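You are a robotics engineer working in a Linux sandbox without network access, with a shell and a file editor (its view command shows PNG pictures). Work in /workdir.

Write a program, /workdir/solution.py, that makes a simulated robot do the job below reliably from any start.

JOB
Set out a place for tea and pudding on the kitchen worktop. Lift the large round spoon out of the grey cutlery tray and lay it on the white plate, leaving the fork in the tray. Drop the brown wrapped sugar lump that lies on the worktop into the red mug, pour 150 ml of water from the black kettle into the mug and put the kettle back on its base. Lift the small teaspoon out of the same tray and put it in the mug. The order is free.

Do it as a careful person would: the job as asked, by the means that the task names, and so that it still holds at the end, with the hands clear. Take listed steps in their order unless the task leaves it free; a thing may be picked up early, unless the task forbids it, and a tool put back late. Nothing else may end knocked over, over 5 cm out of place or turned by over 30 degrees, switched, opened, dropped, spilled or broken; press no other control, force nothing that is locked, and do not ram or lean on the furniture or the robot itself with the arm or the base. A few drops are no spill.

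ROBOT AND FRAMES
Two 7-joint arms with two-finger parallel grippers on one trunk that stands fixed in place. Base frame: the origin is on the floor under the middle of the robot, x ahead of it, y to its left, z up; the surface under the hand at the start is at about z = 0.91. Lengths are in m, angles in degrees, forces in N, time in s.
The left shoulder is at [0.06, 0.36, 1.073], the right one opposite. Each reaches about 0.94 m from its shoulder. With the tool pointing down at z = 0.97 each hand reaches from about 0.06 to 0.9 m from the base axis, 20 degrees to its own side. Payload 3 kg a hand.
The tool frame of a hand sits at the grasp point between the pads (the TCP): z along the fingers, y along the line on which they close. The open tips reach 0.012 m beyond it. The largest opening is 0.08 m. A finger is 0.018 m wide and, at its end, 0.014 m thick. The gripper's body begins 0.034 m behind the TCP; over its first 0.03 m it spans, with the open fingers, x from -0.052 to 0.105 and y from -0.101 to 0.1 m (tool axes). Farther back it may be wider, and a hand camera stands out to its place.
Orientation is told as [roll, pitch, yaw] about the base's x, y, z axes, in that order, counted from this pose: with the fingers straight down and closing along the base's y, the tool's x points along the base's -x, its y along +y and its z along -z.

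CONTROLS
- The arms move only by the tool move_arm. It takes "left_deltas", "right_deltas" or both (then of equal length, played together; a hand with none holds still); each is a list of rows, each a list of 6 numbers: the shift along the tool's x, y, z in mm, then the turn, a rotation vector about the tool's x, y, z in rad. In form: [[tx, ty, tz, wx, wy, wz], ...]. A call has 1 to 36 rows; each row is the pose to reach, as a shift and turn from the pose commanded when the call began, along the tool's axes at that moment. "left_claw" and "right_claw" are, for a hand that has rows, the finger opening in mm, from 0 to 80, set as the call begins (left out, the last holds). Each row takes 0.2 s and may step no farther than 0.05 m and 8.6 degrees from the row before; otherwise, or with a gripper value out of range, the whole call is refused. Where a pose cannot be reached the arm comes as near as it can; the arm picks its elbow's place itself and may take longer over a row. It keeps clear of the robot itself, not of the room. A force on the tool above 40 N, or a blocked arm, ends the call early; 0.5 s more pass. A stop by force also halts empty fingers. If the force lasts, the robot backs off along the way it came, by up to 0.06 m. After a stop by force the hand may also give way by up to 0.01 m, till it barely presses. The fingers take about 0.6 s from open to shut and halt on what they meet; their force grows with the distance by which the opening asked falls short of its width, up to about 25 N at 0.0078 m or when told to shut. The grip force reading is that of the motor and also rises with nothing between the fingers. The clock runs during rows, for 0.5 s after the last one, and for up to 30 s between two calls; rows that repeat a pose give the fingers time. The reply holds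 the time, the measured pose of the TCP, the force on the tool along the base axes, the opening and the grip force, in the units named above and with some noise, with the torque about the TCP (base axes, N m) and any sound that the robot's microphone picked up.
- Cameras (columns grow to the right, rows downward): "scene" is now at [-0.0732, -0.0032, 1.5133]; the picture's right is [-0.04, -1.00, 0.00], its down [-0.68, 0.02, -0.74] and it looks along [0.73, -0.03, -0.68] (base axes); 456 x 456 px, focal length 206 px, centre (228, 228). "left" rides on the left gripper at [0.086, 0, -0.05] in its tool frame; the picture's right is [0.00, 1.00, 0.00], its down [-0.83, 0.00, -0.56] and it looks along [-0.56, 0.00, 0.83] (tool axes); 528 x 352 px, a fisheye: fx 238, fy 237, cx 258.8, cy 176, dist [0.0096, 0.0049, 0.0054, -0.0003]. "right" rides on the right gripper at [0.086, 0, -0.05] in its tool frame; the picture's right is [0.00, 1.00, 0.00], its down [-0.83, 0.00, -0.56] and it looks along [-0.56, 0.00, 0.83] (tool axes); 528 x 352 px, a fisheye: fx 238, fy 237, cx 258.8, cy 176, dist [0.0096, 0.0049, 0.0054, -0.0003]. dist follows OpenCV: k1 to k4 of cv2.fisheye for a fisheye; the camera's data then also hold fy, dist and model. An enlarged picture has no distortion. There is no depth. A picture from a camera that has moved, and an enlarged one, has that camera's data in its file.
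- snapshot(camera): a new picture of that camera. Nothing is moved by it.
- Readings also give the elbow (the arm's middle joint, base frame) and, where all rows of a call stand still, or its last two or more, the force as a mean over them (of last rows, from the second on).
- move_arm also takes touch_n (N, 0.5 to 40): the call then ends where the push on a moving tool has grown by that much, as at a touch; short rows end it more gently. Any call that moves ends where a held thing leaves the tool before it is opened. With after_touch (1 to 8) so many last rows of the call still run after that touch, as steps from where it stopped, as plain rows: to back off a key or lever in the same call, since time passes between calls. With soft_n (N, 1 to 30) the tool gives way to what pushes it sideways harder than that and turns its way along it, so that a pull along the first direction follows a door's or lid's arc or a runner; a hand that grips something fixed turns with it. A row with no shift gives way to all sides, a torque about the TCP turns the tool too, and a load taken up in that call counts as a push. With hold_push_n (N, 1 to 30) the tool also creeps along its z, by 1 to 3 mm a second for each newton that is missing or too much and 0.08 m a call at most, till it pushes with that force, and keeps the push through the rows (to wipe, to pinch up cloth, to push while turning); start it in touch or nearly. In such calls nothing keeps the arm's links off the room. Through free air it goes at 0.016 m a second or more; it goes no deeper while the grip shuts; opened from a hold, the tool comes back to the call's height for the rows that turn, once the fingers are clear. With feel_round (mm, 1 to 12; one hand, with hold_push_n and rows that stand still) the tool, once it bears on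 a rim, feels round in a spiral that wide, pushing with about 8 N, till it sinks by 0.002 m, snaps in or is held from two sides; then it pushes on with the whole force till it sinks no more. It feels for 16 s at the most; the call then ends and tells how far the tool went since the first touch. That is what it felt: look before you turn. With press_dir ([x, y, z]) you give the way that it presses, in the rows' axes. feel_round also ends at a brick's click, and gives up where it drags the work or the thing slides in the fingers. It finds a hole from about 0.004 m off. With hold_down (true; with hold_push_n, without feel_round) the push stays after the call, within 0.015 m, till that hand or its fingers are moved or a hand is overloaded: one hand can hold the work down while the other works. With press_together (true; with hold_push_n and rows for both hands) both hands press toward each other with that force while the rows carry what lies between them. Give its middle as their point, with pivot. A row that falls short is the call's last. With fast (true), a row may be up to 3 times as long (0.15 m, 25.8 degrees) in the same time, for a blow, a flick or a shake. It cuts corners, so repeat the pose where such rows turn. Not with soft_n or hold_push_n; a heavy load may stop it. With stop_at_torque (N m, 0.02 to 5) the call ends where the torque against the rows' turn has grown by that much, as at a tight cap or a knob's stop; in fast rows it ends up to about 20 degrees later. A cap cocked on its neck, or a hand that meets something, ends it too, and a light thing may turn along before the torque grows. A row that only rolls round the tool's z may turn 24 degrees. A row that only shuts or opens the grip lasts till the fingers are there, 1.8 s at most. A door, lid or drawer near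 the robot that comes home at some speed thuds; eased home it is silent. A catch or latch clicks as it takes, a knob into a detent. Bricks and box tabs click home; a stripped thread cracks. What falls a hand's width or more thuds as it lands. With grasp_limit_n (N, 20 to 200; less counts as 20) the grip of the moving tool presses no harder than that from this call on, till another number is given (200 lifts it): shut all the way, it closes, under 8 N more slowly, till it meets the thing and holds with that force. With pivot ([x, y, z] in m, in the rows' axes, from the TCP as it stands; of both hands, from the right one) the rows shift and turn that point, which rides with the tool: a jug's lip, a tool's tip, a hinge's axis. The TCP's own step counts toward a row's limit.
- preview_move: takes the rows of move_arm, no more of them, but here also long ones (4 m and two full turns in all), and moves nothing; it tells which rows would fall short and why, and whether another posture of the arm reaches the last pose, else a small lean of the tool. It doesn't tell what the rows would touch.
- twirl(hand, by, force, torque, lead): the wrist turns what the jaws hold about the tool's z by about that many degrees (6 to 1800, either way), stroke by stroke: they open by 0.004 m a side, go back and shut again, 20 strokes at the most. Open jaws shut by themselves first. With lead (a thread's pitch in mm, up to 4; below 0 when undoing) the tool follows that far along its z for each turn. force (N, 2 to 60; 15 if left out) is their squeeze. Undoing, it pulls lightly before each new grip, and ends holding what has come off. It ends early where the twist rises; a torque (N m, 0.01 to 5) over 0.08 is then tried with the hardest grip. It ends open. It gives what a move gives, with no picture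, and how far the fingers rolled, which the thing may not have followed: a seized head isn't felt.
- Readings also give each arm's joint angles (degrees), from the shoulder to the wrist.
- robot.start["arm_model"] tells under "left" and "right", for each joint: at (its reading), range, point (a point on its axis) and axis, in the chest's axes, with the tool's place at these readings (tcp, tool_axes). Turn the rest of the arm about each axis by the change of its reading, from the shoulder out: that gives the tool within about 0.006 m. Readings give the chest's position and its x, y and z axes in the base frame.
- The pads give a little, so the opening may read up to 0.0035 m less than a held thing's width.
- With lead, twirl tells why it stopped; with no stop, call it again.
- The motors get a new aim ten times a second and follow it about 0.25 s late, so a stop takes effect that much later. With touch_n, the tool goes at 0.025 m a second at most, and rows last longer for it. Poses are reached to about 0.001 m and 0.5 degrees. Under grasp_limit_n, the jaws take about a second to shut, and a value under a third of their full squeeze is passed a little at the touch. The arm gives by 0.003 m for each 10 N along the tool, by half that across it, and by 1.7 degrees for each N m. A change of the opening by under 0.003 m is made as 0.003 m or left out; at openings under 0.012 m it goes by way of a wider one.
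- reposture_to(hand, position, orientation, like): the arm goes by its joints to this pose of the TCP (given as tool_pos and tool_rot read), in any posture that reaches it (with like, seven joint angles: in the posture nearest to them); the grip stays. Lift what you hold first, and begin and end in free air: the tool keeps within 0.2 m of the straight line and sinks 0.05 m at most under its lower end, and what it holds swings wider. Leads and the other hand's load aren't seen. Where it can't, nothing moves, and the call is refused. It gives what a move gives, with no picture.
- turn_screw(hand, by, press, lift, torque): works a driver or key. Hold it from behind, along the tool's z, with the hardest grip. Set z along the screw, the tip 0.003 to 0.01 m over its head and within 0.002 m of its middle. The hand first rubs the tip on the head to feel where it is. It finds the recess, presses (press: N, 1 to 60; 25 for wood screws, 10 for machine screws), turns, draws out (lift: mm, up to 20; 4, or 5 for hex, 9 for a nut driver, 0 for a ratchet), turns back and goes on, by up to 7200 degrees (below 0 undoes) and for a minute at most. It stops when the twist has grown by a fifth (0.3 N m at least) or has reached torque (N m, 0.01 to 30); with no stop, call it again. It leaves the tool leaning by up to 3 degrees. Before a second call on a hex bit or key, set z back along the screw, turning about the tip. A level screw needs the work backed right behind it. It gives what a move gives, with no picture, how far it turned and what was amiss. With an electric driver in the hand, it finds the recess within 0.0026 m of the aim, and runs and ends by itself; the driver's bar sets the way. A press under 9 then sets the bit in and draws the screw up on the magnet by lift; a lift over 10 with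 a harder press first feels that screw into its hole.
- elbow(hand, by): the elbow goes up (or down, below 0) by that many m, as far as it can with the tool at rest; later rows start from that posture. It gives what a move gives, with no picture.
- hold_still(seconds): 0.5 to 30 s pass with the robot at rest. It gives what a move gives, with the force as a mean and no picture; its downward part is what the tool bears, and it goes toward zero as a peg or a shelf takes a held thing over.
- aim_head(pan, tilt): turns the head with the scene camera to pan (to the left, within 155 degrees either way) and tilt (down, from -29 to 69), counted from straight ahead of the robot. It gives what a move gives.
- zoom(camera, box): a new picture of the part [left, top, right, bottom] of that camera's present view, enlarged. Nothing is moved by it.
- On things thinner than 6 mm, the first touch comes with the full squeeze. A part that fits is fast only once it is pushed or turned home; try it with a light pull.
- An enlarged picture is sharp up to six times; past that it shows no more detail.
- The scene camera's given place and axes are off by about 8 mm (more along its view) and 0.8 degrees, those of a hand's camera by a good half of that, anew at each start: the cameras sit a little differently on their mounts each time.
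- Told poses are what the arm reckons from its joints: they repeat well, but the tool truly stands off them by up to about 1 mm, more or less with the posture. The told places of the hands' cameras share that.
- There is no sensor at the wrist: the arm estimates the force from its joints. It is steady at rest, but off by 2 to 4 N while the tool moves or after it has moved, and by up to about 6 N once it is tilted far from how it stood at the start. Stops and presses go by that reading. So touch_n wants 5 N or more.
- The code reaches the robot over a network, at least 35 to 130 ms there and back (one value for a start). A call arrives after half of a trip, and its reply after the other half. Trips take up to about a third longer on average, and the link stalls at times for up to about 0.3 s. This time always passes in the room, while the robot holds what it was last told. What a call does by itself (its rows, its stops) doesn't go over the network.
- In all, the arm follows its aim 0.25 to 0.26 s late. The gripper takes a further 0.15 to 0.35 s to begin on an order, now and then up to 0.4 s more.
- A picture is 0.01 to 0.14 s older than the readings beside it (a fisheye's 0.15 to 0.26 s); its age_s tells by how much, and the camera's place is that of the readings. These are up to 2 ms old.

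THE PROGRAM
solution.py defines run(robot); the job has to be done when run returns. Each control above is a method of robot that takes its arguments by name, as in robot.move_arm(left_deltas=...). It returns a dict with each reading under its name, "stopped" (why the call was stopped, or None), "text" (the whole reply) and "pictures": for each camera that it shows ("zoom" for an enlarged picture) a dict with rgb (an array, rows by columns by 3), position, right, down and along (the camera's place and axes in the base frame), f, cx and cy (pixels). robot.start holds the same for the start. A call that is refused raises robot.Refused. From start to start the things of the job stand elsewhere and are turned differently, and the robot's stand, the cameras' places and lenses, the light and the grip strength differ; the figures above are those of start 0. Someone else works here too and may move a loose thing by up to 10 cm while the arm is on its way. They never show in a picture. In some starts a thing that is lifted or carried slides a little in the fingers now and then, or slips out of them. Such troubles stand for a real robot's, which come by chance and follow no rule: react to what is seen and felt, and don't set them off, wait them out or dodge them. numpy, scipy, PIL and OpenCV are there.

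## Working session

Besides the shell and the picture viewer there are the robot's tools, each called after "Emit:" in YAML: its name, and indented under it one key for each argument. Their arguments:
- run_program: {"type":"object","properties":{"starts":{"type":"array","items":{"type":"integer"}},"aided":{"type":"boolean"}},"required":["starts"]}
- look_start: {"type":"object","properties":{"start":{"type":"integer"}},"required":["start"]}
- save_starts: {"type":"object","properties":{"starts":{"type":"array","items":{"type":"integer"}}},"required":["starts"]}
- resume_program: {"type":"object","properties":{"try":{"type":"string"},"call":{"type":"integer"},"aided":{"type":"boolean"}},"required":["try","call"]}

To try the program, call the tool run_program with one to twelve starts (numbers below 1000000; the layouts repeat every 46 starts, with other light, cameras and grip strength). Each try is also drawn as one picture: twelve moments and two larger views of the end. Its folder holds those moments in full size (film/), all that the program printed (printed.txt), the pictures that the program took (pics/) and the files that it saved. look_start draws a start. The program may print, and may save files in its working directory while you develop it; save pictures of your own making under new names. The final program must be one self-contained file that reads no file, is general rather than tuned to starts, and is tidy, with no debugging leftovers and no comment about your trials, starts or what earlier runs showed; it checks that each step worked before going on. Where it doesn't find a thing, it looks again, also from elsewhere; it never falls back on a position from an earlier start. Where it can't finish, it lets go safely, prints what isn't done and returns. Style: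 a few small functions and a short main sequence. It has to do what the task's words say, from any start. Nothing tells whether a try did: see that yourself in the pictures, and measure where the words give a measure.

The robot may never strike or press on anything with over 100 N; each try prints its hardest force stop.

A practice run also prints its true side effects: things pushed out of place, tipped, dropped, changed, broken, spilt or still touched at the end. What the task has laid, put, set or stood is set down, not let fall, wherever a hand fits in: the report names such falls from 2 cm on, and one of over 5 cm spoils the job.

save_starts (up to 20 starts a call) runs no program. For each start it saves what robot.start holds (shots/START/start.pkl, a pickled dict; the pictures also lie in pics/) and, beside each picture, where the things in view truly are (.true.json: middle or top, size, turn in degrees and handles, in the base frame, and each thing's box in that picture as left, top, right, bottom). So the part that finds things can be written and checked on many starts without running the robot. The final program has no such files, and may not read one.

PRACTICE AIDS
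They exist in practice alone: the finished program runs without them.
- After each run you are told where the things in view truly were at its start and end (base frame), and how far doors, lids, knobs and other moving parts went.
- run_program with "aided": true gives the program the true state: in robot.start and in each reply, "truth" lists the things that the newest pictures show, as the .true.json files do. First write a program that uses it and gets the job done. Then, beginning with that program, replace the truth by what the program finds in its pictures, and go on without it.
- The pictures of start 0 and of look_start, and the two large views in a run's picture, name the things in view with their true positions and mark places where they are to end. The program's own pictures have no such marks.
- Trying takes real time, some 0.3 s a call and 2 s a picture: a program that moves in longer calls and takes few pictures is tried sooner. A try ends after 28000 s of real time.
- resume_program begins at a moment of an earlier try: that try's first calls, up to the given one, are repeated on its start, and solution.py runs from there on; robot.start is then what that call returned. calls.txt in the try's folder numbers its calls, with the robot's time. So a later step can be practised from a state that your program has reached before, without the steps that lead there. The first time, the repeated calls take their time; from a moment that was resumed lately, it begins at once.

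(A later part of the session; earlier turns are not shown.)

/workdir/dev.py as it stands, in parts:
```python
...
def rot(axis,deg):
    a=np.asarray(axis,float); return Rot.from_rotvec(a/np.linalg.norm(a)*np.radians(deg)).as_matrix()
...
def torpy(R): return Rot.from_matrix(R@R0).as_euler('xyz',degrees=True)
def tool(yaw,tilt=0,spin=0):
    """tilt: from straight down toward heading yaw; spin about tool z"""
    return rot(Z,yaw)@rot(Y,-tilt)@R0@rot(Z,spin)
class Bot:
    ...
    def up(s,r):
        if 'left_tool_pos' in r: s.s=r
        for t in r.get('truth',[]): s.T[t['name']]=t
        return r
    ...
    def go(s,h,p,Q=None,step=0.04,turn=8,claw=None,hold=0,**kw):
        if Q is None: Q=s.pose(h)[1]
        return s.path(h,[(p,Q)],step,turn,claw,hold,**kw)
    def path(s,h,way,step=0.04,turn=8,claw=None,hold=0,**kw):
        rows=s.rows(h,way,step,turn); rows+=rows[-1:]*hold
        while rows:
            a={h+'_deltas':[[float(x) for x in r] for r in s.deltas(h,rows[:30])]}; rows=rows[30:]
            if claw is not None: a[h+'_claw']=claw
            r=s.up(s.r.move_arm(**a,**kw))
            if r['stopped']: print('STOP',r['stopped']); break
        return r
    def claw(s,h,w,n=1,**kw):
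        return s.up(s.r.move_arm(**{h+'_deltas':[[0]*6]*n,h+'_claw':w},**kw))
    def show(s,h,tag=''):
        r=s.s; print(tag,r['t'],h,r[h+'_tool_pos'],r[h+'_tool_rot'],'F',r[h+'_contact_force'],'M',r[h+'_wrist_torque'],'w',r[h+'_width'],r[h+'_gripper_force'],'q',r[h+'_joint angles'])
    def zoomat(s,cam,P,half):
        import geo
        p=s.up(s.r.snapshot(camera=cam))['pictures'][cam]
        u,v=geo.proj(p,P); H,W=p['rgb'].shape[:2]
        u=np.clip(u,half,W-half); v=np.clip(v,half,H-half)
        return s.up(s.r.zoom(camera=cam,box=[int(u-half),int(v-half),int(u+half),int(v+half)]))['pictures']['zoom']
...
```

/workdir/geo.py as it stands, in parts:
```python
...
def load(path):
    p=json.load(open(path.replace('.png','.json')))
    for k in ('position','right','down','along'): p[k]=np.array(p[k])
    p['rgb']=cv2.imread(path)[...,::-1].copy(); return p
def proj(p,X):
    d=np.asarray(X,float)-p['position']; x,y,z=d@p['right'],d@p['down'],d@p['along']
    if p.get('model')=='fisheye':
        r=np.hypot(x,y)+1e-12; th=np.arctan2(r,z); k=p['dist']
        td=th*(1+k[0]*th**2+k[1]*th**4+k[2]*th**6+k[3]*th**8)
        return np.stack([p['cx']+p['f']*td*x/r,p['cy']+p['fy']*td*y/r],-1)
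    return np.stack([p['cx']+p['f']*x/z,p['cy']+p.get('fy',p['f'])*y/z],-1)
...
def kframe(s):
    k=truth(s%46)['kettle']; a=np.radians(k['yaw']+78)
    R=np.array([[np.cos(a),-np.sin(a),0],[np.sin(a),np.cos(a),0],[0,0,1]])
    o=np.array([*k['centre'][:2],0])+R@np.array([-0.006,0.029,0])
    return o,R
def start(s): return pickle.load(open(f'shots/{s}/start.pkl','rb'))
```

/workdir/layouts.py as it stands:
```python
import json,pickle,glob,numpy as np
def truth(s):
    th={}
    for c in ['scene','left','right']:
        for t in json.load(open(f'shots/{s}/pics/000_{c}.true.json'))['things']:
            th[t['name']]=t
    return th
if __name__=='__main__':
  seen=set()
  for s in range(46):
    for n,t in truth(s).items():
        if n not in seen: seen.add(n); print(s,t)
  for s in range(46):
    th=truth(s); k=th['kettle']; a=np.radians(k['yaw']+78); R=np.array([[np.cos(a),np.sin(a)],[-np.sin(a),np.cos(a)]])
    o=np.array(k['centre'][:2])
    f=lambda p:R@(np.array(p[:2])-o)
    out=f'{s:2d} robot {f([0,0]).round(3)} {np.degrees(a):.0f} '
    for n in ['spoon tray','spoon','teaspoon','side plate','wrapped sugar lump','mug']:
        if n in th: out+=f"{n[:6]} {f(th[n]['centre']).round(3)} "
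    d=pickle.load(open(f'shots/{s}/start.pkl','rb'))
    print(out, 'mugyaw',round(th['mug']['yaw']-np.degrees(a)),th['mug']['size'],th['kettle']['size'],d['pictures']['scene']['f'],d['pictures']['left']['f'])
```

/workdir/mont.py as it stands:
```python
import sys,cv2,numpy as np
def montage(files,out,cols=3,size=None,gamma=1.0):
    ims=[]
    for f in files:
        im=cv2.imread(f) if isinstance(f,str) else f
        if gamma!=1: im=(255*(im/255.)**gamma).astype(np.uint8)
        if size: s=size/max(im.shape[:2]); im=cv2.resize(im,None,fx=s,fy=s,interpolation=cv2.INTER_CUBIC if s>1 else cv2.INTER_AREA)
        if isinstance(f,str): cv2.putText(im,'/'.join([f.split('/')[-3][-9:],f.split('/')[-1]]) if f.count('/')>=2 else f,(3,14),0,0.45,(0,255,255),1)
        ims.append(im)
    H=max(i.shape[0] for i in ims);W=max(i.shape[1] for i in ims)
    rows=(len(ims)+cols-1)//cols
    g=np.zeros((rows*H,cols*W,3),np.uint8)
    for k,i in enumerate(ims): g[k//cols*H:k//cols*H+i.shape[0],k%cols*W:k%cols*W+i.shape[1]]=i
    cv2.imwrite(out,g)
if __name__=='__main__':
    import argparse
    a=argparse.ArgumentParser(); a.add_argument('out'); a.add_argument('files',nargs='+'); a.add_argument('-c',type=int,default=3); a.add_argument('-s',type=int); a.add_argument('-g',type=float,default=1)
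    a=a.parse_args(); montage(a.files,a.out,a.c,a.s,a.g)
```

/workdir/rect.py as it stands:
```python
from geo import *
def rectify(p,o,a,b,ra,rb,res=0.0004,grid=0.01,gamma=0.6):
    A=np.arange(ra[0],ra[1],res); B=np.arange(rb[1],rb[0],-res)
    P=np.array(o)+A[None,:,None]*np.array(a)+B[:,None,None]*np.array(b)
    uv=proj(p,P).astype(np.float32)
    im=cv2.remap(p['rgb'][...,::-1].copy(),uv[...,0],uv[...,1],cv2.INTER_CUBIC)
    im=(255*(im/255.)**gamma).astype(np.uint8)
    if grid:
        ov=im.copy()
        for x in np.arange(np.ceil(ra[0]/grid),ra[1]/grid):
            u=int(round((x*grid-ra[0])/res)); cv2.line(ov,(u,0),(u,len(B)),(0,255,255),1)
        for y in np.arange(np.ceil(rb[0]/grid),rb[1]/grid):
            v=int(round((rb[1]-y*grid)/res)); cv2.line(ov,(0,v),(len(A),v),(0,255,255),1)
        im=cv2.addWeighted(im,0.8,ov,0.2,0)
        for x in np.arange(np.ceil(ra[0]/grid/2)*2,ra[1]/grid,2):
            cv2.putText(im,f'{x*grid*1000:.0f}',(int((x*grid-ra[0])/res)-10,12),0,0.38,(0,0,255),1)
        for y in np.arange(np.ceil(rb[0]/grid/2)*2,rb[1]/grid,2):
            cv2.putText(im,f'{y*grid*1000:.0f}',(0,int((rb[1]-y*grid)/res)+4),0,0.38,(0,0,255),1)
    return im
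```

View /workdir/mine/m.png

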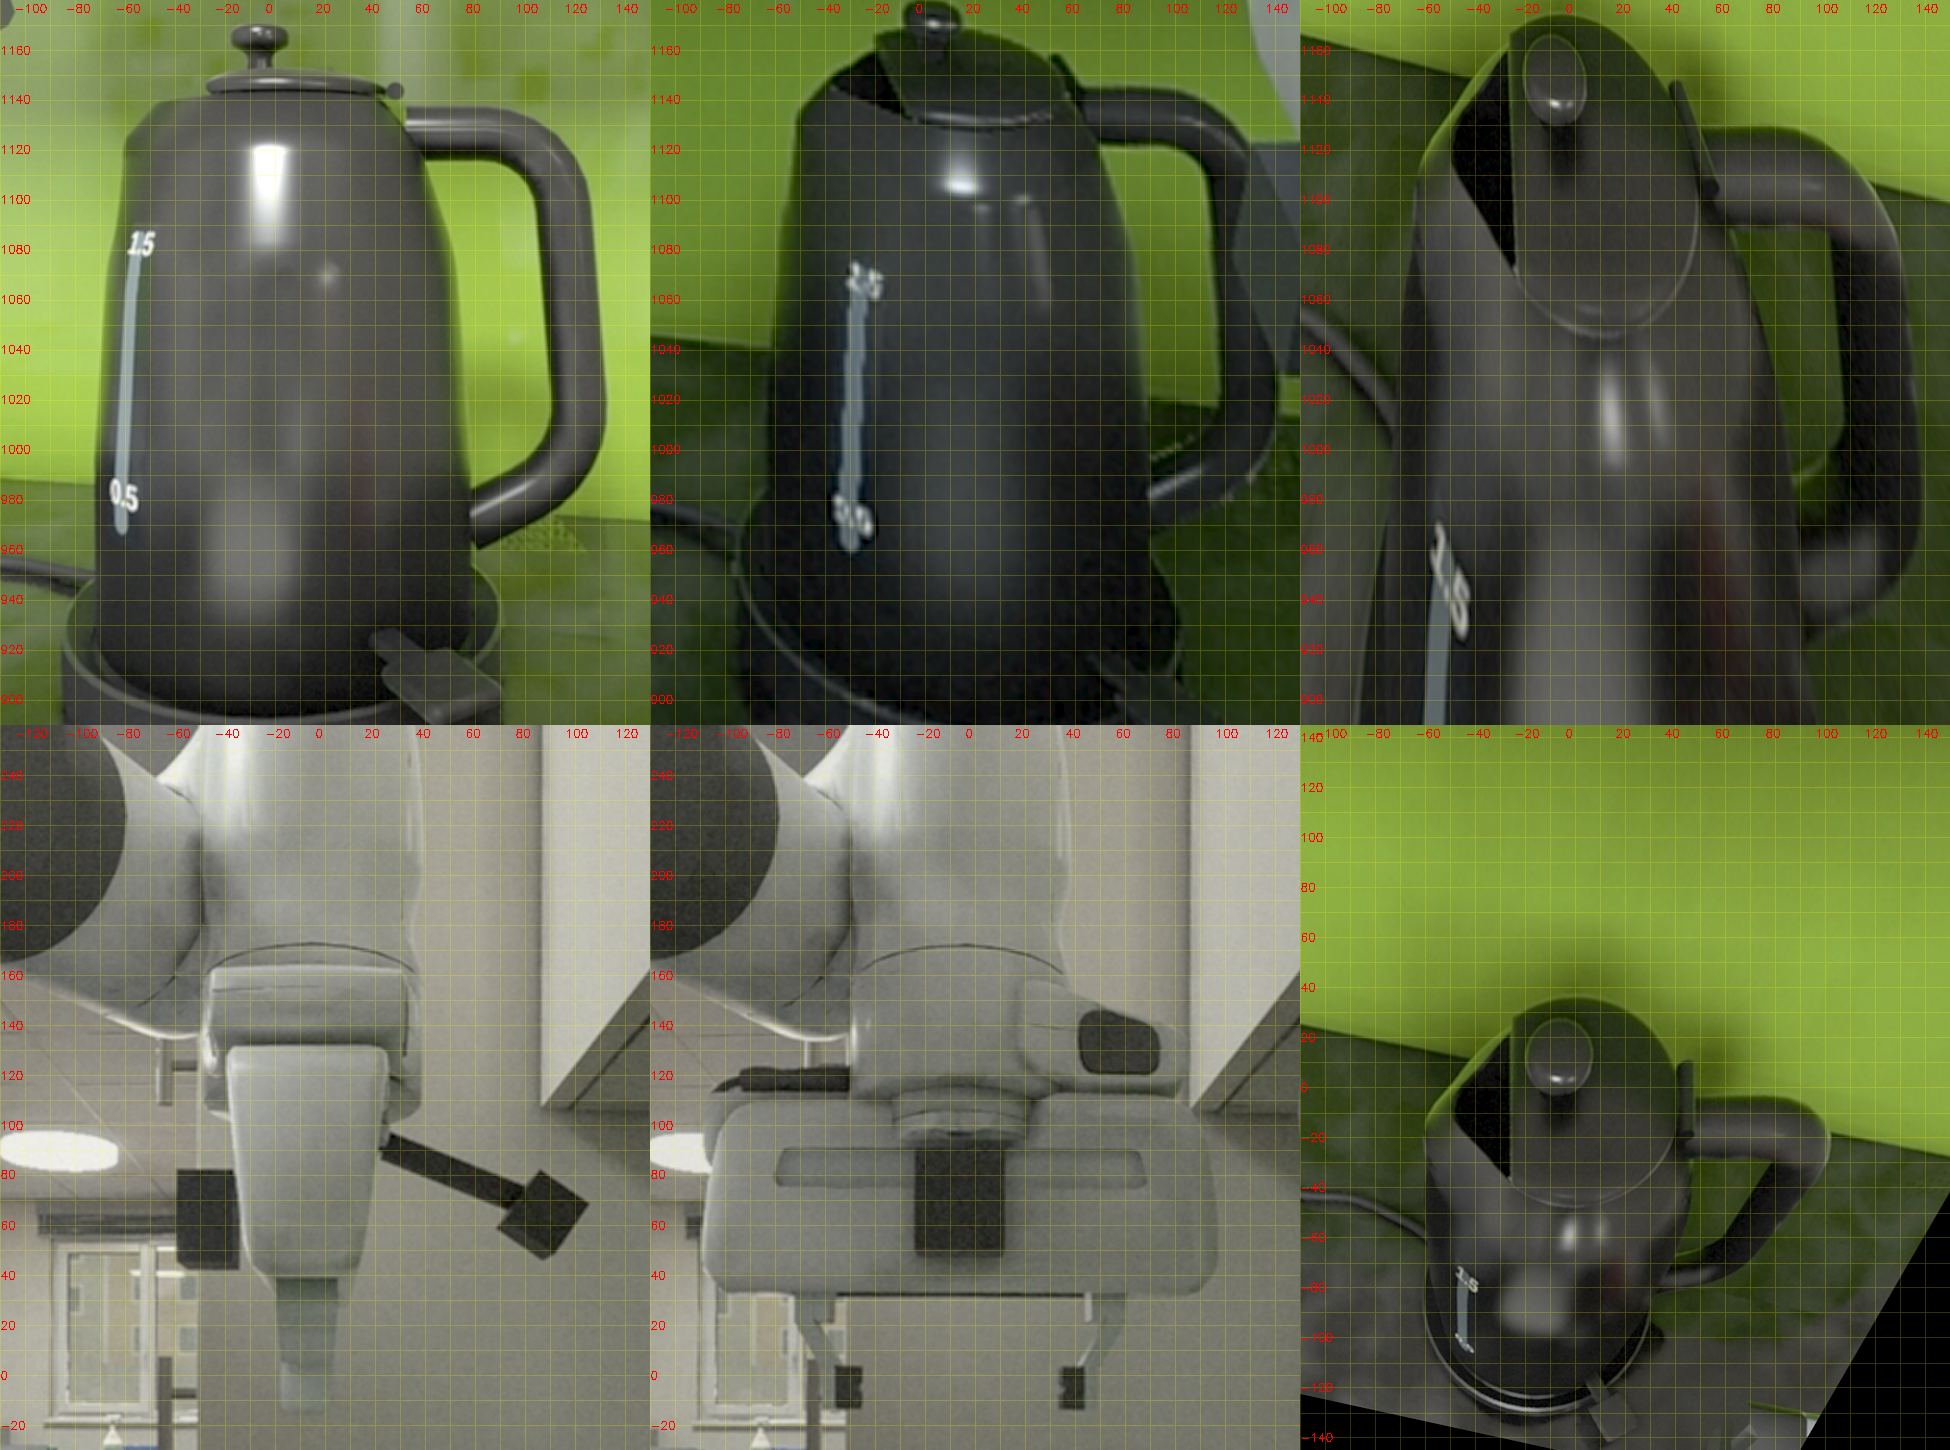

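```bash
cd /workdir && cat > room.py <<'E'
from geo import *
# find edges automatically in the start pictures and fit lines
def edge_along(p,P,n,span):
    t=np.linspace(-span,span,81)
    Q=P[:,None,:]+t[None,:,None]*np.array(n)
    uv=proj(p,Q).astype(np.float32)
    im=cv2.remap(p['rgb'].astype(np.float32),uv[...,0],uv[...,1],cv2.INTER_LINEAR)
    return t,im
res={'side':[],'back':[],'cup':[],'front':[]}
for s in range(46):
    st=start(s); o,R=kframe(s)
    for c in ('scene','right','left'):
        p=st['pictures'][c]
        if c!='left':
            t,im=edge_along(p,o+np.linspace([-.40,-.38,.91],[-.0,-.38,.91],30)@R.T,R[:,1],0.06)
            g=np.median(np.log(im.sum(2)+20),0); d=np.gradient(g); res['side'].append((c,-.38+t[d.argmin()]))
        t,im=edge_along(p,o+np.linspace([.14,.1,.91],[.14,.35,.91],30)@R.T,R[:,0],0.08)
        g=np.median(im[...,1],0); d=np.gradient(g); res['back'].append((c,.14+t[d.argmax()]))
    p=st['pictures']['scene']
    t,im=edge_along(p,o+np.linspace([-.2,-.3,1.39],[-.2,.8,1.39],100)@R.T,[0,0,1],0.06)
    gr=(im[...,1]>1.5*im[...,2]); wh=(im[...,2]>0.75*im[...,1])&(im[...,1]>90)
    sc=(gr[:,:-6]&wh[:,6:]).sum(0); i=np.where(sc>=0.8*sc.max())[0].mean()
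    z=1.39+np.interp(i+3,np.arange(81),t); cam=R.T@(p['position']-o)
    res['cup'].append((cam[0],cam[2],(z-cam[2])/(-.2-cam[0]),sc.max()))
for k in ('side','back'):
    for c in ('scene','right','left'):
        v=[x for cc,x in res[k] if cc==c]
        if v: print(k,c,np.percentile(v,[25,50,75]).round(4))
C=np.array(res['cup']); C=C[C[:,3]>10]
A=np.stack([-C[:,2],np.ones(len(C))],1); bb=C[:,1]-C[:,2]*C[:,0]
print(np.linalg.lstsq(A,bb,rcond=None)[0], len(C))
for x in (-.22,-.2,-.18,-.16): z=C[:,1]+C[:,2]*(x-C[:,0]); print(x,np.median(z),z.std())
E
python3 room.py; python3 - <<'E'
from rect import *
from mont import montage
ims=[]
for s in (0,20,18):
    o,R=kframe(s)
    ims.append(rectify(start(s)['pictures']['right'],o+[0,0,.91],[0,-1,0],[1,0,0],(-0.5,0.45),(-0.55,0.2),res=0.0015,grid=0.05))
for s in (0,20,18):
    o,R=kframe(s)
    ims.append(rectify(start(s)['pictures']['left'],o+[0,0,.91],[0,-1,0],[1,0,0],(-0.9,0.05),(-0.55,0.2),res=0.0015,grid=0.05))
montage(ims,'mine/m.png',3)
E
```

```text
side scene [-0.377  -0.371  -0.3594]
side right [-0.3766 -0.374  -0.371 ]
back scene [0.1725 0.187  0.2115]
back right [0.1605 0.176  0.1875]
back left [0.172  0.178  0.1835]
[-0.34521753  1.41762134] 46
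-0.22 1.3944095073190494 0.008229402233684452
-0.2 1.39 0.008390503753858235
-0.18 1.3863243064792932 0.008571701856510957
-0.16 1.3825599710291385 0.008771751224469536
```

View /workdir/mine/m.png

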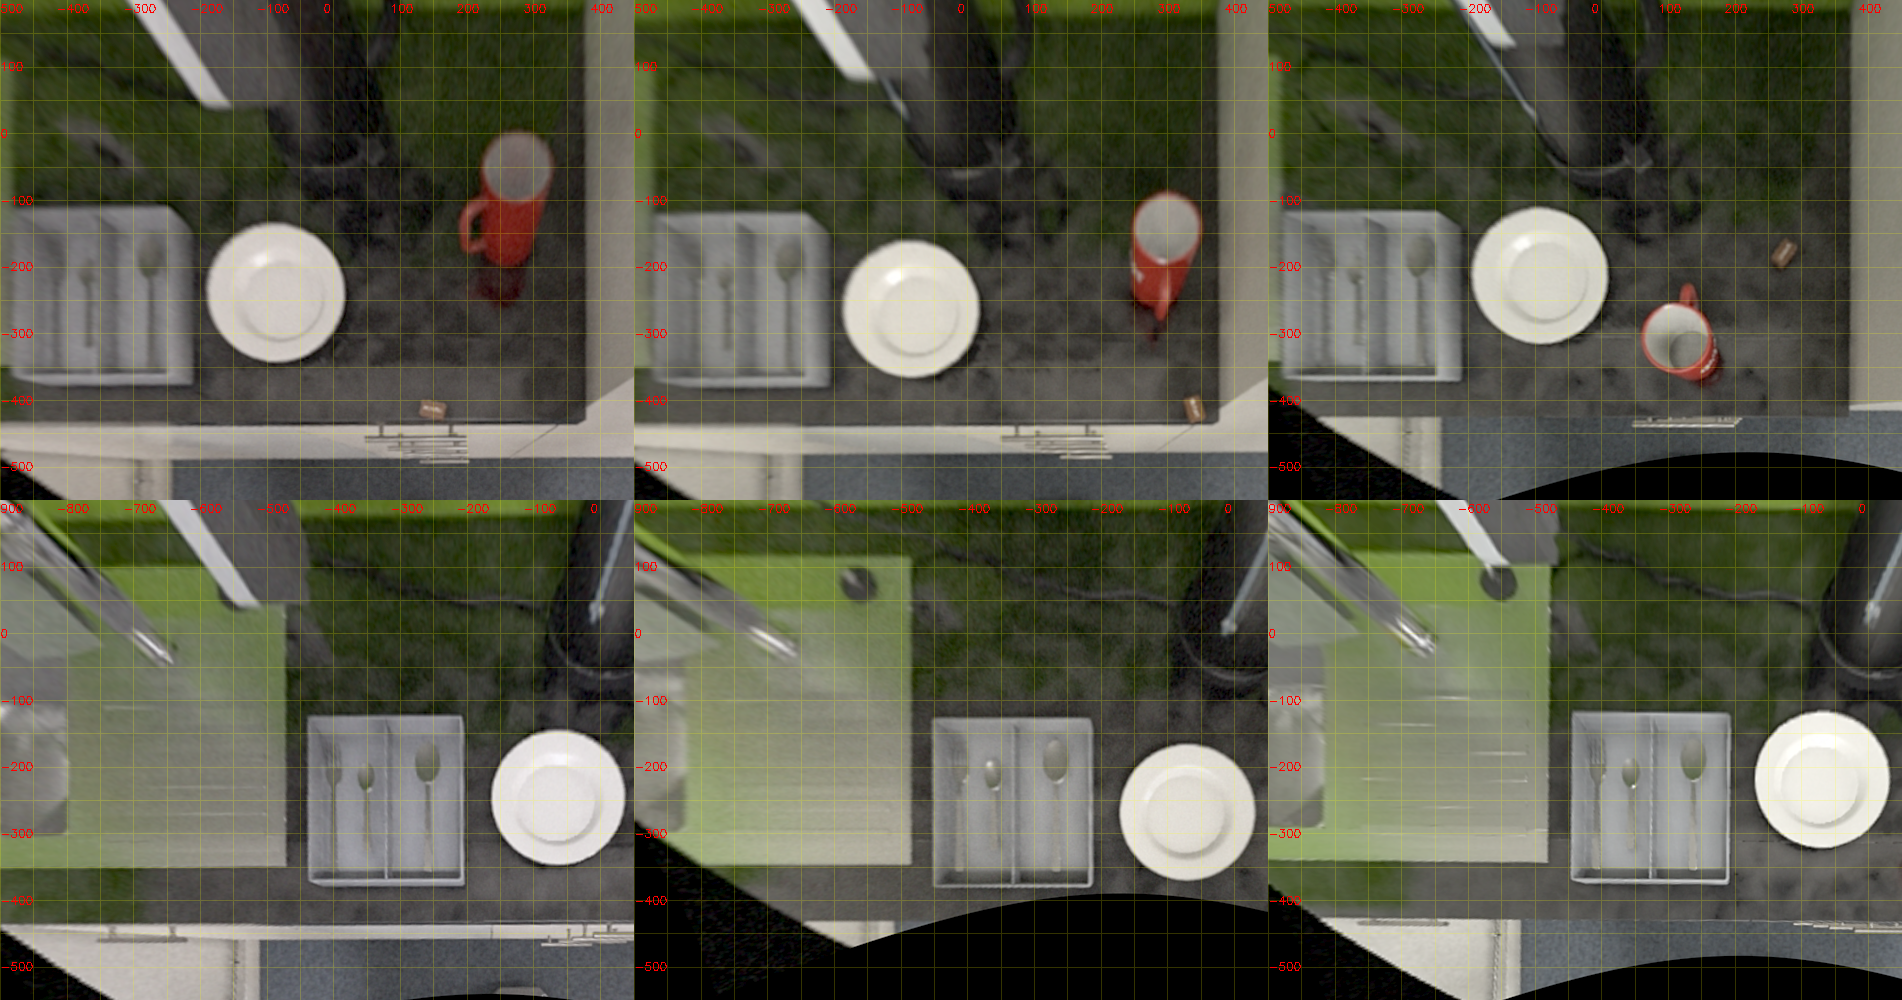

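```bash
cd /workdir && cat > kin.py <<'E'
import numpy as np
from scipy.spatial.transform import Rotation as Rot
from scipy.optimize import least_squares
def skew(a): return np.array([[0,-a[2],a[1]],[a[2],0,-a[0]],[-a[1],a[0],0]])
HAND=[(0,y,-.056,.023) for y in np.linspace(-.08,.08,7)]+[(0,y,-.085,.029) for y in np.linspace(-.075,.075,5)]+[(-.036,0,-.055,.024),(.088,0,-.056,.022),(.05,0,-.075,.012),(0,0,-.13,.048)]
class Arm:
    def __init__(s,start,hand):
        m=start['arm_model'][hand]; s.hand=hand; s.side=1 if hand=='right' else -1
        c=np.array(start['chest position'])
        s.at=np.array(m['at']); s.lo,s.hi=np.array(m['range']).T
        s.p=np.array(m['point'])+c; s.a=np.array(m['axis']); s.a/=np.linalg.norm(s.a,axis=1)[:,None]
        s.tcp=np.array(m['tcp'])+c; s.R=Rot.from_matrix(np.array(m['tool_axes']).T).as_matrix()
        s.K=np.array([skew(a) for a in s.a]); s.K2=s.K@s.K
        p,a=s.p,s.a; f=a[4]*s.side; z=s.R[:,2]; b=a[5]*s.side
        off=p[6]-p[5]; off-=z*(off@z)
        S=[(2,p[1]+(p[2]-p[1])*t,.06) for t in (.35,.6,.8)]
        S+=[(3,p[3]+a[3]*t,.058) for t in (-.055,0,.055)]
        S+=[(4,p[4]-f*t,.057) for t in (.33,.27,.21)]
        S+=[(4,p[4]-f*t+b*u,r) for t,u,r in ((.15,.055,.05),(.08,.08,.046),(0,.075,.057))]
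        S+=[(5,p[4]+off*t-z*u,.054) for t,u in ((0,0),(.5,.01),(1,.03),(1,-.025))]
        S+=[(6,s.tcp+s.R@np.array(h[:3]),h[3]) for h in HAND+[(0,-.06*s.side,-.125,.032)]]
        s.link=np.array([x[0] for x in S]); s.c=np.array([x[1] for x in S]); s.r=np.array([x[2] for x in S])
    def links(s,q):
        d=np.radians(np.asarray(q,float)-s.at)[...,None,None]
        E=np.eye(3)+np.sin(d)*s.K+(1-np.cos(d))*s.K2
        e=s.p-np.einsum('...ij,...j->...i',E,s.p)
        Rs,ts=[E[...,0,:,:]],[e[...,0,:]]
        for i in range(1,7):
            ts.append(ts[-1]+np.einsum('...ij,...j->...i',Rs[-1],e[...,i,:])); Rs.append(Rs[-1]@E[...,i,:,:])
        return np.stack(Rs,-3),np.stack(ts,-2)
    def fk(s,q):
        R,t=s.links(q)
        return R[...,6,:,:]@s.tcp+t[...,6,:],R[...,6,:,:]@s.R
    def spheres(s,q):
        R,t=s.links(q)
        return np.einsum('...ij,...j->...i',R[...,s.link,:,:],s.c)+t[...,s.link,:]
    def ik(s,p,Q,q,iters=60,margin=3):
        q=np.array(q,float)
        for _ in range(iters):
            R,t=s.links(q); P=R[...,6,:,:]@s.tcp+t[...,6,:]; T=R[...,6,:,:]@s.R
            ax=np.einsum('...ij,...j->...i',R,s.a); pt=np.einsum('...ij,...j->...i',R,s.p)+t
            w=Rot.from_matrix((Q@np.swapaxes(T,-1,-2)).reshape(-1,3,3)).as_rotvec().reshape(P.shape)
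            e=np.concatenate([p-P,.3*w],-1)
            J=np.concatenate([np.cross(ax,P[...,None,:]-pt),.3*ax],-1)
            g=np.einsum('...ij,...j->...i',J,e)
            J=J*~(((q>=s.hi-margin)&(g>0))|((q<=s.lo+margin)&(g<0)))[...,None]
            dq=np.degrees(np.einsum('...ij,...j->...i',J,np.linalg.solve(np.swapaxes(J,-1,-2)@J+4e-4*np.eye(6),e[...,None])[...,0]))
            dq/=np.maximum(1,np.abs(dq).max(-1,keepdims=True)/20)
            q=np.clip(q+dq,s.lo+margin,s.hi-margin)
            if np.abs(e).max()<2e-4: break
        return q,np.linalg.norm(e,axis=-1)
def boxdist(P,lo,hi):
    d=np.maximum(np.array(lo)-P,P-np.array(hi))
    return np.linalg.norm(np.maximum(d,0),axis=-1)+np.minimum(d.max(-1),0)
ROOM=[((-.43,-2,0),(1,3,.91)),((.17,-2,0),(1,3,3)),((-.415,-2,0),(1,-.375,3)),((-.175,-2,1.375),(1,3,3)),((-.46,-.46,.9),(0,-.4,1.2)),((-.215,.04,1.385),(0,.12,1.62))]
def roomdist(P,o,K):
    P=(P-o)@K
    return np.min([boxdist(P,lo,hi) for lo,hi in ROOM],0)
E
python3 - <<'E'
from geo import *
from kin import *
from mont import montage
st=start(8); A={h:Arm(st,h) for h in ('left','right')}
def draw(p,qs,sc=1.4):
    im=cv2.resize(p['rgb'][...,::-1],None,fx=sc,fy=sc,interpolation=cv2.INTER_CUBIC).copy()
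    for h,q in qs.items():
        C=A[h].spheres(q)
        for c,r in zip(C,A[h].r):
            d=c-p['position']; z=d@p['along']
            if z<0.1: continue
            u=np.cross(d,[0,0,1.]); u/=np.linalg.norm(u); v=np.cross(d,u); v/=np.linalg.norm(v)
            t=np.linspace(0,6.283,30)[:,None]
            cv2.polylines(im,[(proj(p,c+r*(np.cos(t)*u+np.sin(t)*v))*sc).astype(np.int32)],True,(0,0,255),1)
    return im
D='runs/006_start8/pics/'
ims=[draw(st['pictures']['scene'],{h:st[h+'_joint angles'] for h in A}),
 draw(load(D+'007_scene.png'),{'right':[-2.1, -18.4, 26.6, 145.3, -16.8, 7.8, 30.5],'left':[4.3, -56.2, -7.2, 137.1, -5.9, 98.7, -0.6]}),
 draw(load(D+'021_left.png'),{'right':[34.0, -15.6, -5.3, 116.5, -1.2, 78.8, -60.5]},1.3)]
o,R=kframe(8); p=st['pictures']['scene']
for s in (8,5,45):
  o,R=kframe(s); p=start(s)['pictures']['scene']; sc=1.4
  im=cv2.resize(p['rgb'][...,::-1],None,fx=sc,fy=sc,interpolation=cv2.INTER_CUBIC).copy()
  for a,b in [((-.46,-.43,.9),(-.46,-.43,1.2)),((-.215,.08,1.385),(-.215,.08,1.62)),((-.415,-.375,.9),(-.415,-.375,1.9)),((-.175,-.375,1.375),(-.175,.9,1.375)),((-.175,-.375,1.375),(-.175,-.375,2))]:
    for u,v in proj(p,o+np.linspace(a,b,40)@R.T)*sc: cv2.circle(im,(int(u),int(v)),1,(0,0,255),-1)
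  ims.append(im)
montage(ims,'mine/m.png',3)
print(A['right'].fk([29.9, -1.2, 0.8, 110.2, -85.4, 29.1, -83.9]))
o,R=kframe(8)
print((roomdist(A['right'].spheres([29.9, -1.2, 0.8, 110.2, -85.4, 29.1, -83.9]),o,R)-A['right'].r).round(3))
E
```

```text
(array([ 0.65395754, -0.03497179,  1.26879571]), array([[ 0.32128718, -0.00453718,  0.94697094],
       [-0.00938819, -0.99995464, -0.00160582],
       [ 0.94693527, -0.00837441, -0.3213152 ]]))
[ 0.241  0.249  0.268  0.187  0.226  0.27   0.183  0.163  0.157  0.173
  0.197  0.166  0.123  0.119  0.121  0.079  0.071  0.071  0.071  0.072
  0.072  0.072  0.072  0.062  0.062  0.071  0.071  0.072  0.107 -0.014
  0.038  0.058  0.064]
```

View /workdir/mine/m.png

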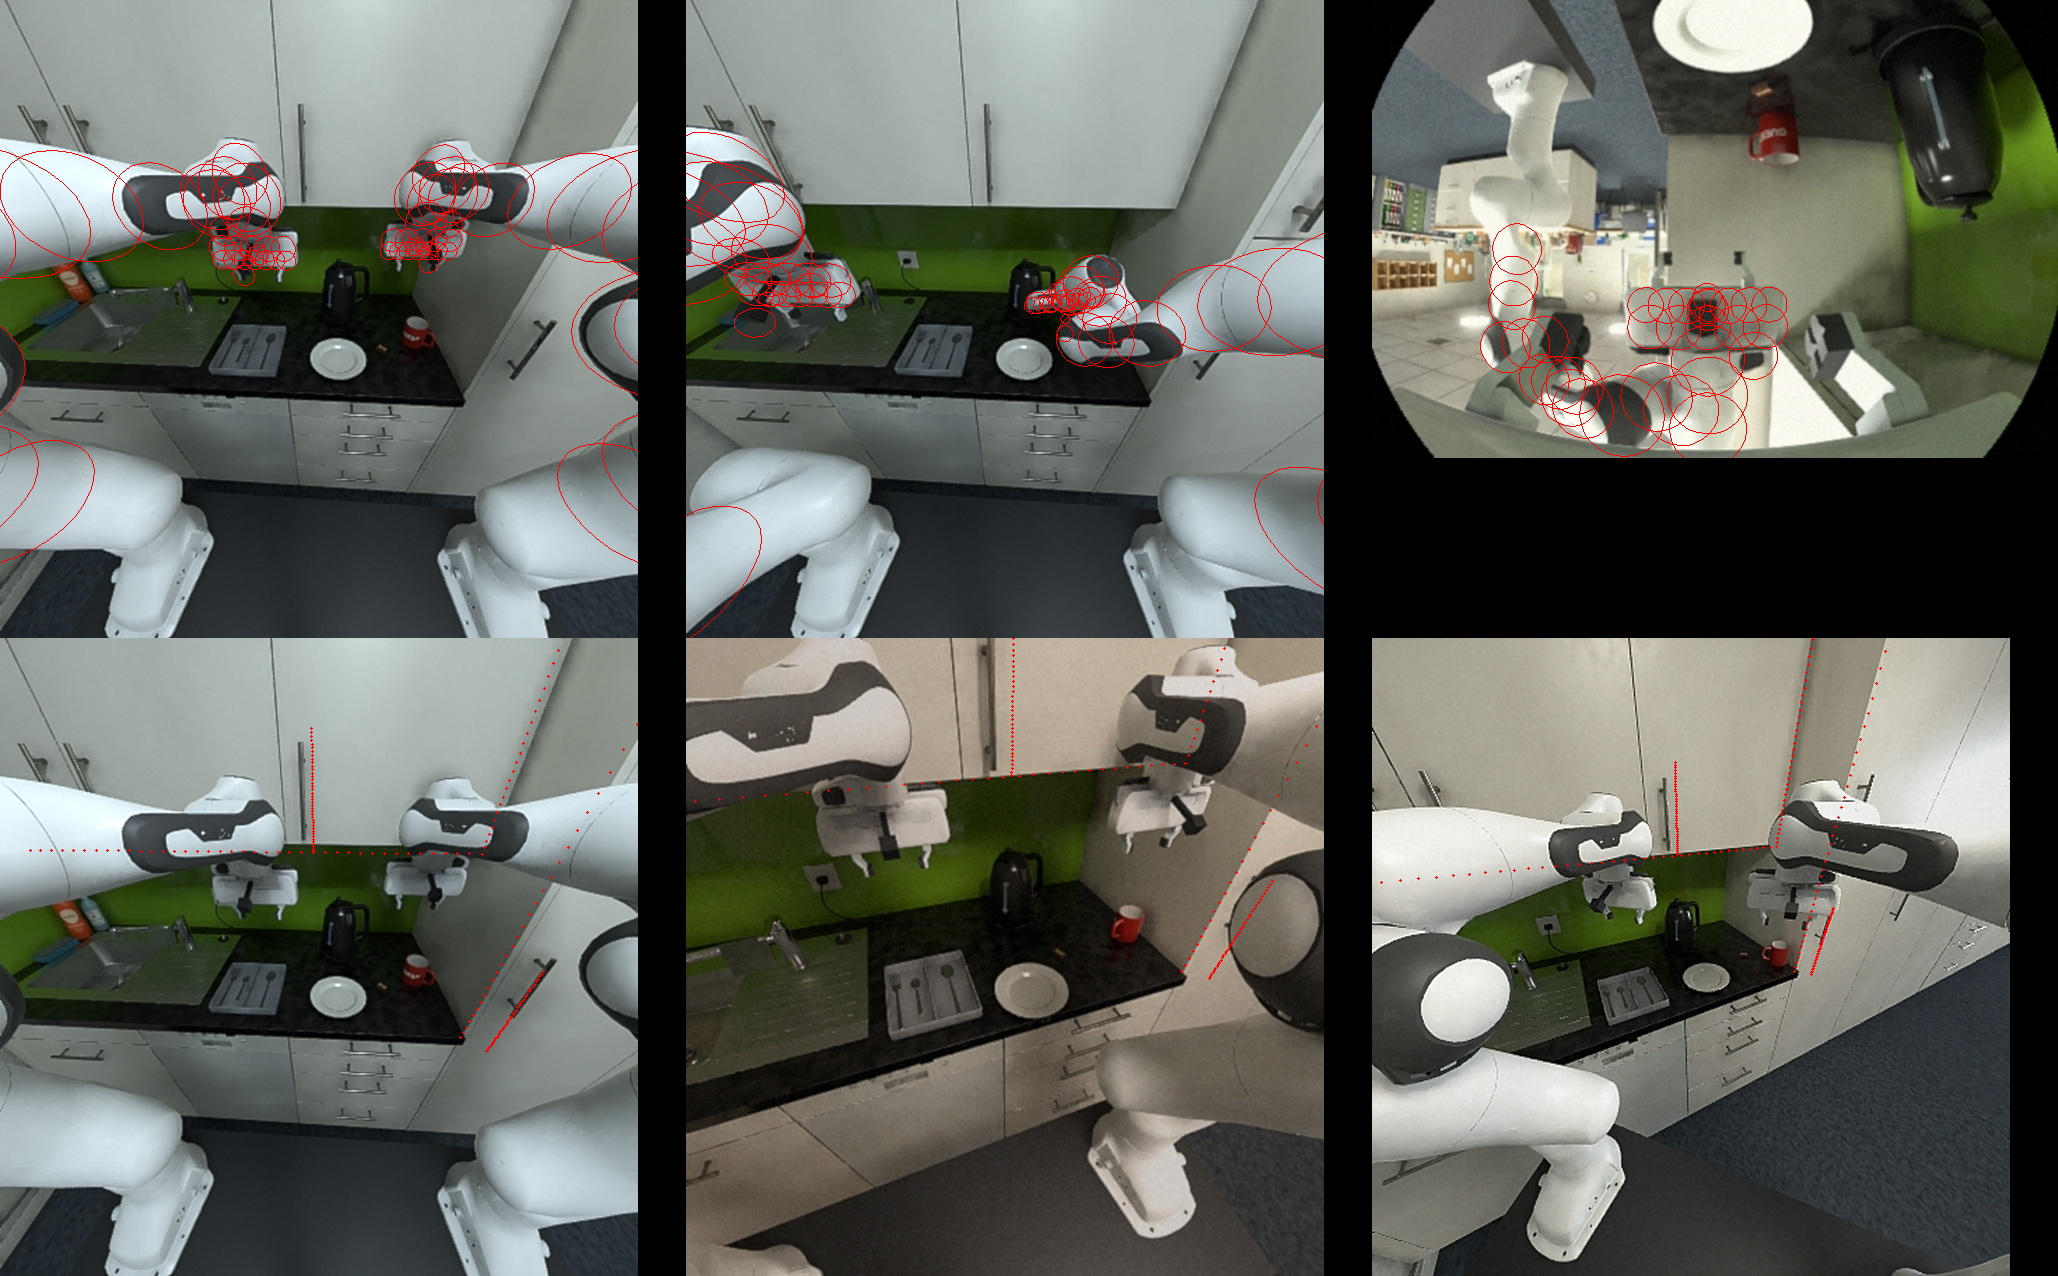

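```bash
cd /workdir && sed -i 's/(.088,0,-.056,.022),(.05,0,-.075,.012)/(.092,0,-.063,.022),(.055,0,-.078,.012)/; s/((-.46,-.46,.9),(0,-.4,1.2)),((-.215,.04,1.385),(0,.12,1.62))/((-.455,-.44,1.0),(0,-.41,1.25)),((-.21,.095,1.385),(0,.125,1.62))/' kin.py && cat > reach.py <<'E'
from geo import *
from kin import *
from dev import rot,tool,X,Y,Z
import sys
rng=np.random.default_rng(0)
hd=rot(Z,-78)@X
def best(A,o,K,p,Q,n=60):
    q,e=A.ik(p,Q,rng.uniform(A.lo,A.hi,(n,7)))
    q=q[e<1e-3]
    if not len(q): return None,None
    c=(roomdist(A.spheres(q),o,K)-A.r).min(-1)
    m=np.minimum(q-A.lo,A.hi-q).min(-1)
    i=np.argmax(np.minimum(c,.06)+np.minimum(m,30)*.001)
    return q[i],c[i]
if __name__=='__main__':
  for s in map(int,sys.argv[2:]):
    st=start(s); o,K=kframe(s); A=Arm(st,sys.argv[1]); print('start',s)
    for phi in (0,30,45,60):
        for pitch in (0,20,45):
            out=f'phi {phi} pitch {pitch}: '
            for spin in (0,180):
                p=o+K@(hd*.115+[0,0,1.075]); Q=K@tool(102-phi,90-pitch,spin)
                q,c=best(A,o,K,p,Q)
                out+=f'   {q.round().astype(int)} {c:.3f}' if q is not None else '   -'
            print(out)
E
python3 reach.py right 12 0 7 9; python3 reach.py left 6 45
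```

```text
start 12
phi 0 pitch 0:    [  37   61  -71   93  125  144 -121] -0.023   [ 39  64 -74  93 129 146  61] -0.023
phi 0 pitch 20:    [  37   46  -63   91   93  121 -129] -0.009   [ 28  37 -47  91  82 112  51] -0.009
phi 0 pitch 45:    [-127  -59   92   91   91  120 -130] 0.016   [ 53  54 -83  91  86 116  50] 0.016
phi 30 pitch 0:    [ -21   18   15  117   95   79 -136] -0.017   [ -1  18  -7 117  99  84  45] -0.017
phi 30 pitch 20:    [  24   14  -31  116   87   73 -124] -0.003   [ 54  26 -66 116  97  86  56] -0.003
phi 30 pitch 45:    [-113  -76   77  112  115  116 -107] 0.028   [-111  -64   82  111  104  106   70] 0.025
phi 45 pitch 0:    [ -36   13   34  125  109   65 -143] 0.010   [-24  12  21 125 110  67  38] 0.010
phi 45 pitch 20:    [-105  -60   86  127  130   99 -110] 0.022   [ 75  42 -88 125 118  86  63] 0.022
phi 45 pitch 45:    [-110  -90   71  120  128  115  -91] 0.043   [  75   74 -103  119  114  102   83] 0.036
phi 60 pitch 0:    [  -4    7    6  131  130   59 -149] 0.050   [ 12   7 -12 131 131  60  32] 0.050
phi 60 pitch 20:    [-96 -71  83 133 142  88 -98] 0.060   [-94 -55  86 131 133  78  74] 0.059
phi 60 pitch 45:    [-100  -82   75  124  120   94  -83] 0.051   [-99 -79  76 124 118  92  96] 0.051
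start 0
phi 0 pitch 0:    -   -
phi 0 pitch 20:    -   -
phi 0 pitch 45:    -   -
phi 30 pitch 0:    [  23   58  -36   63  125   84 -112] -0.017   [ 28  61 -46  64 133  88  71] -0.017
phi 30 pitch 20:    [  12   51  -12   58   86   67 -102] -0.003   [ 23  55 -36  59 103  76  78] -0.003
phi 30 pitch 45:    [-149  -83   78   44  139   96  -77] 0.049   [ 27  65 -58  42  95  82  97] 0.049
phi 45 pitch 0:    [   4   45    4   74  110   55 -126] 0.010   [ 31  50 -37  77 132  69  61] 0.010
phi 45 pitch 20:    [ 48  66 -72  75 134  76 -95] 0.022   [ 47  64 -69  74 131  74  84] 0.022
phi 45 pitch 45:    [ 40  61 -64  60  96  71 -78] 0.058   [ 42  65 -71  60 103  74 103] 0.059
phi 60 pitch 0:    [  28   42  -24   81  138   50 -131] 0.050   [ 14  40  -4  80 131  44  43] 0.050
phi 60 pitch 20:    [-130  -55  120   79  126   51  -97] 0.060   [ 51  57 -62  79 128  53  84] 0.059
phi 60 pitch 45:    [ 42  52 -50  68  81  51 -67] 0.068   [-130  -63  109   68   99   61  113] 0.072
start 7
phi 0 pitch 0:    -   -
phi 0 pitch 20:    -   -
phi 0 pitch 45:    -   -
phi 30 pitch 0:    -   -
phi 30 pitch 20:    -   -
phi 30 pitch 45:    -   -
phi 45 pitch 0:    [  27   65  -36   50  134   60 -109] 0.010   [ 23  63 -29  49 128  58  69] 0.010
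phi 45 pitch 20:    [ 33  72 -61  44 127  62 -86] 0.022   [ 22  63 -27  42  98  51  91] 0.022
phi 45 pitch 45:    -   -
phi 60 pitch 0:    [  11   56    7   54  119   31 -130] 0.037   [ 28  58 -26  57 138  41  59] 0.050
phi 60 pitch 20:    [-139  -67  124   54  123   44  -84] 0.059   [ 28  58 -25  52 100  33  91] 0.059
phi 60 pitch 45:    [  24   93 -137   26  161   70  -38] 0.042   -
start 9
phi 0 pitch 0:    [  -8   57  -27   59   95  131 -118] -0.023   [ -4  59 -35  59 101 134  62] -0.023
phi 0 pitch 20:    [   4   55  -46   60   90  128 -124] -0.009   [  5  56 -49  60  92 129  56] -0.009
phi 0 pitch 45:    [ -50   49   57   72    4   88 -103] 0.023   [ 128  -52 -119   72    1   88   79] 0.023
phi 30 pitch 0:    [ 117  -44 -126   99   62   70 -123] -0.017   [-66  47  59  99  58  67  58] -0.017
phi 30 pitch 20:    [ 112  -43 -116  100   39   57 -108] -0.003   [ 117  -37 -124  100   47   61   68] -0.003
phi 30 pitch 45:    [  42   58  -87   93   98  108 -116] 0.022   [ 42  66 -93  94 105 114  65] 0.022
phi 45 pitch 0:    [ 112  -37 -122  110   79   57 -133] 0.010   [ 32  39 -61 112 122 104  54] 0.010
phi 45 pitch 20:    [ 109  -35 -113  110   55   42 -113] 0.022   [-69  33  64 110  59  44  66] 0.022
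phi 45 pitch 45:    [ 108  -36 -108  108   10   39  -74] 0.038   [-129  -60   88  103  103   99   73] 0.028
phi 60 pitch 0:    [  21   20  -39  119  121   77 -135] 0.050   [ 43  33 -65 121 131  88  51] 0.050
phi 60 pitch 20:    [-123  -71   87  120  140  101 -102] 0.059   [-123  -66   88  120  136   99   76] 0.059
phi 60 pitch 45:    [ 110  -27 -112  115   22   26  -70] 0.038   [-125  -84   75  112  125  106   90] 0.044
start 6
phi 0 pitch 0:    -   -
phi 0 pitch 20:    -   -
phi 0 pitch 45:    -   -
phi 30 pitch 0:    -   -
phi 30 pitch 20:    -   -
phi 30 pitch 45:    -   -
phi 45 pitch 0:    -   -
phi 45 pitch 20:    -   -
phi 45 pitch 45:    -   -
phi 60 pitch 0:    [ 21  76 -55  40 -39  76 100] 0.049   [ 12  70 -25  37 -67  84 -76] 0.050
phi 60 pitch 20:    [ 20  75 -63  36 -10  75  87] 0.060   [ 15  69 -41  35 -33  78 -88] 0.059
phi 60 pitch 45:    -   -
start 45
phi 0 pitch 0:    -   -
phi 0 pitch 20:    -   -
phi 0 pitch 45:    -   -
phi 30 pitch 0:    -   -
phi 30 pitch 20:    -   -
phi 30 pitch 45:    -   -
phi 45 pitch 0:    -   -
phi 45 pitch 20:    -   -
phi 45 pitch 45:    -   -
phi 60 pitch 0:    -   -
phi 60 pitch 20:    -   -
phi 60 pitch 45:    -   -
```

```bash
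cd /workdir && cat > solution.py <<'E'
import sys; sys.path.insert(0,'/workdir')
from dev import *
from kin import *
def run(robot):
    b=Bot(robot); o,K=b.kframe()
    k=lambda *p:o+K@np.array(p)
    A=Arm(robot.start,'right'); hd=rot(Z,-78)@X
    b.go('left',[0.3,0.4,1.25],tool(0)); b.show('left')
    phi,pitch=55,20
    Q=K@tool(102-phi,90-pitch,180); p=k(*(hd*.1145+[0,0,1.075]))
    pre=p-0.07*Q[:,2]+[0,0,0.03]
    q,e=A.ik(pre,Q,[30,30,-40,110,115,70,70]); print(q,e)
    qs=np.linspace(b.s['right_joint angles'],q,30)
    print((roomdist(A.spheres(qs),o,K)-A.r).min(-1).round(3)); print(A.fk(qs)[0].round(3)[::3])
    r=b.up(robot.reposture_to(hand='right',position=list(pre),orientation=list(torpy(Q)),like=list(q))); print(r['text'])
    b.go('right',p-0.05*Q[:,2],Q,claw=45); b.show('right')
    b.zoomat('right',p,110)
    b.go('right',p,Q,step=.01); b.show('right')
    b.zoomat('right',p,110)
    b.zoomat('scene',k(0,-0.03,1.03),45)
    b.claw('right',0,5); b.show('right','shut')
    for dz in (.005,.01,.02,.04,.06):
        b.go('right',p+[0,0,dz],Q,step=.005,hold=3); b.show('right',dz)
        b.zoomat('scene',k(0,-0.03,1.03),45); print(b.T['kettle'])
    b.up(robot.hold_still(seconds=10)); b.show('right')
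    b.zoomat('scene',k(0,-0.03,1.03),45); print(b.T['kettle'])
    b.zoomat('right',p,110)
E
```

```text
(no output)
```

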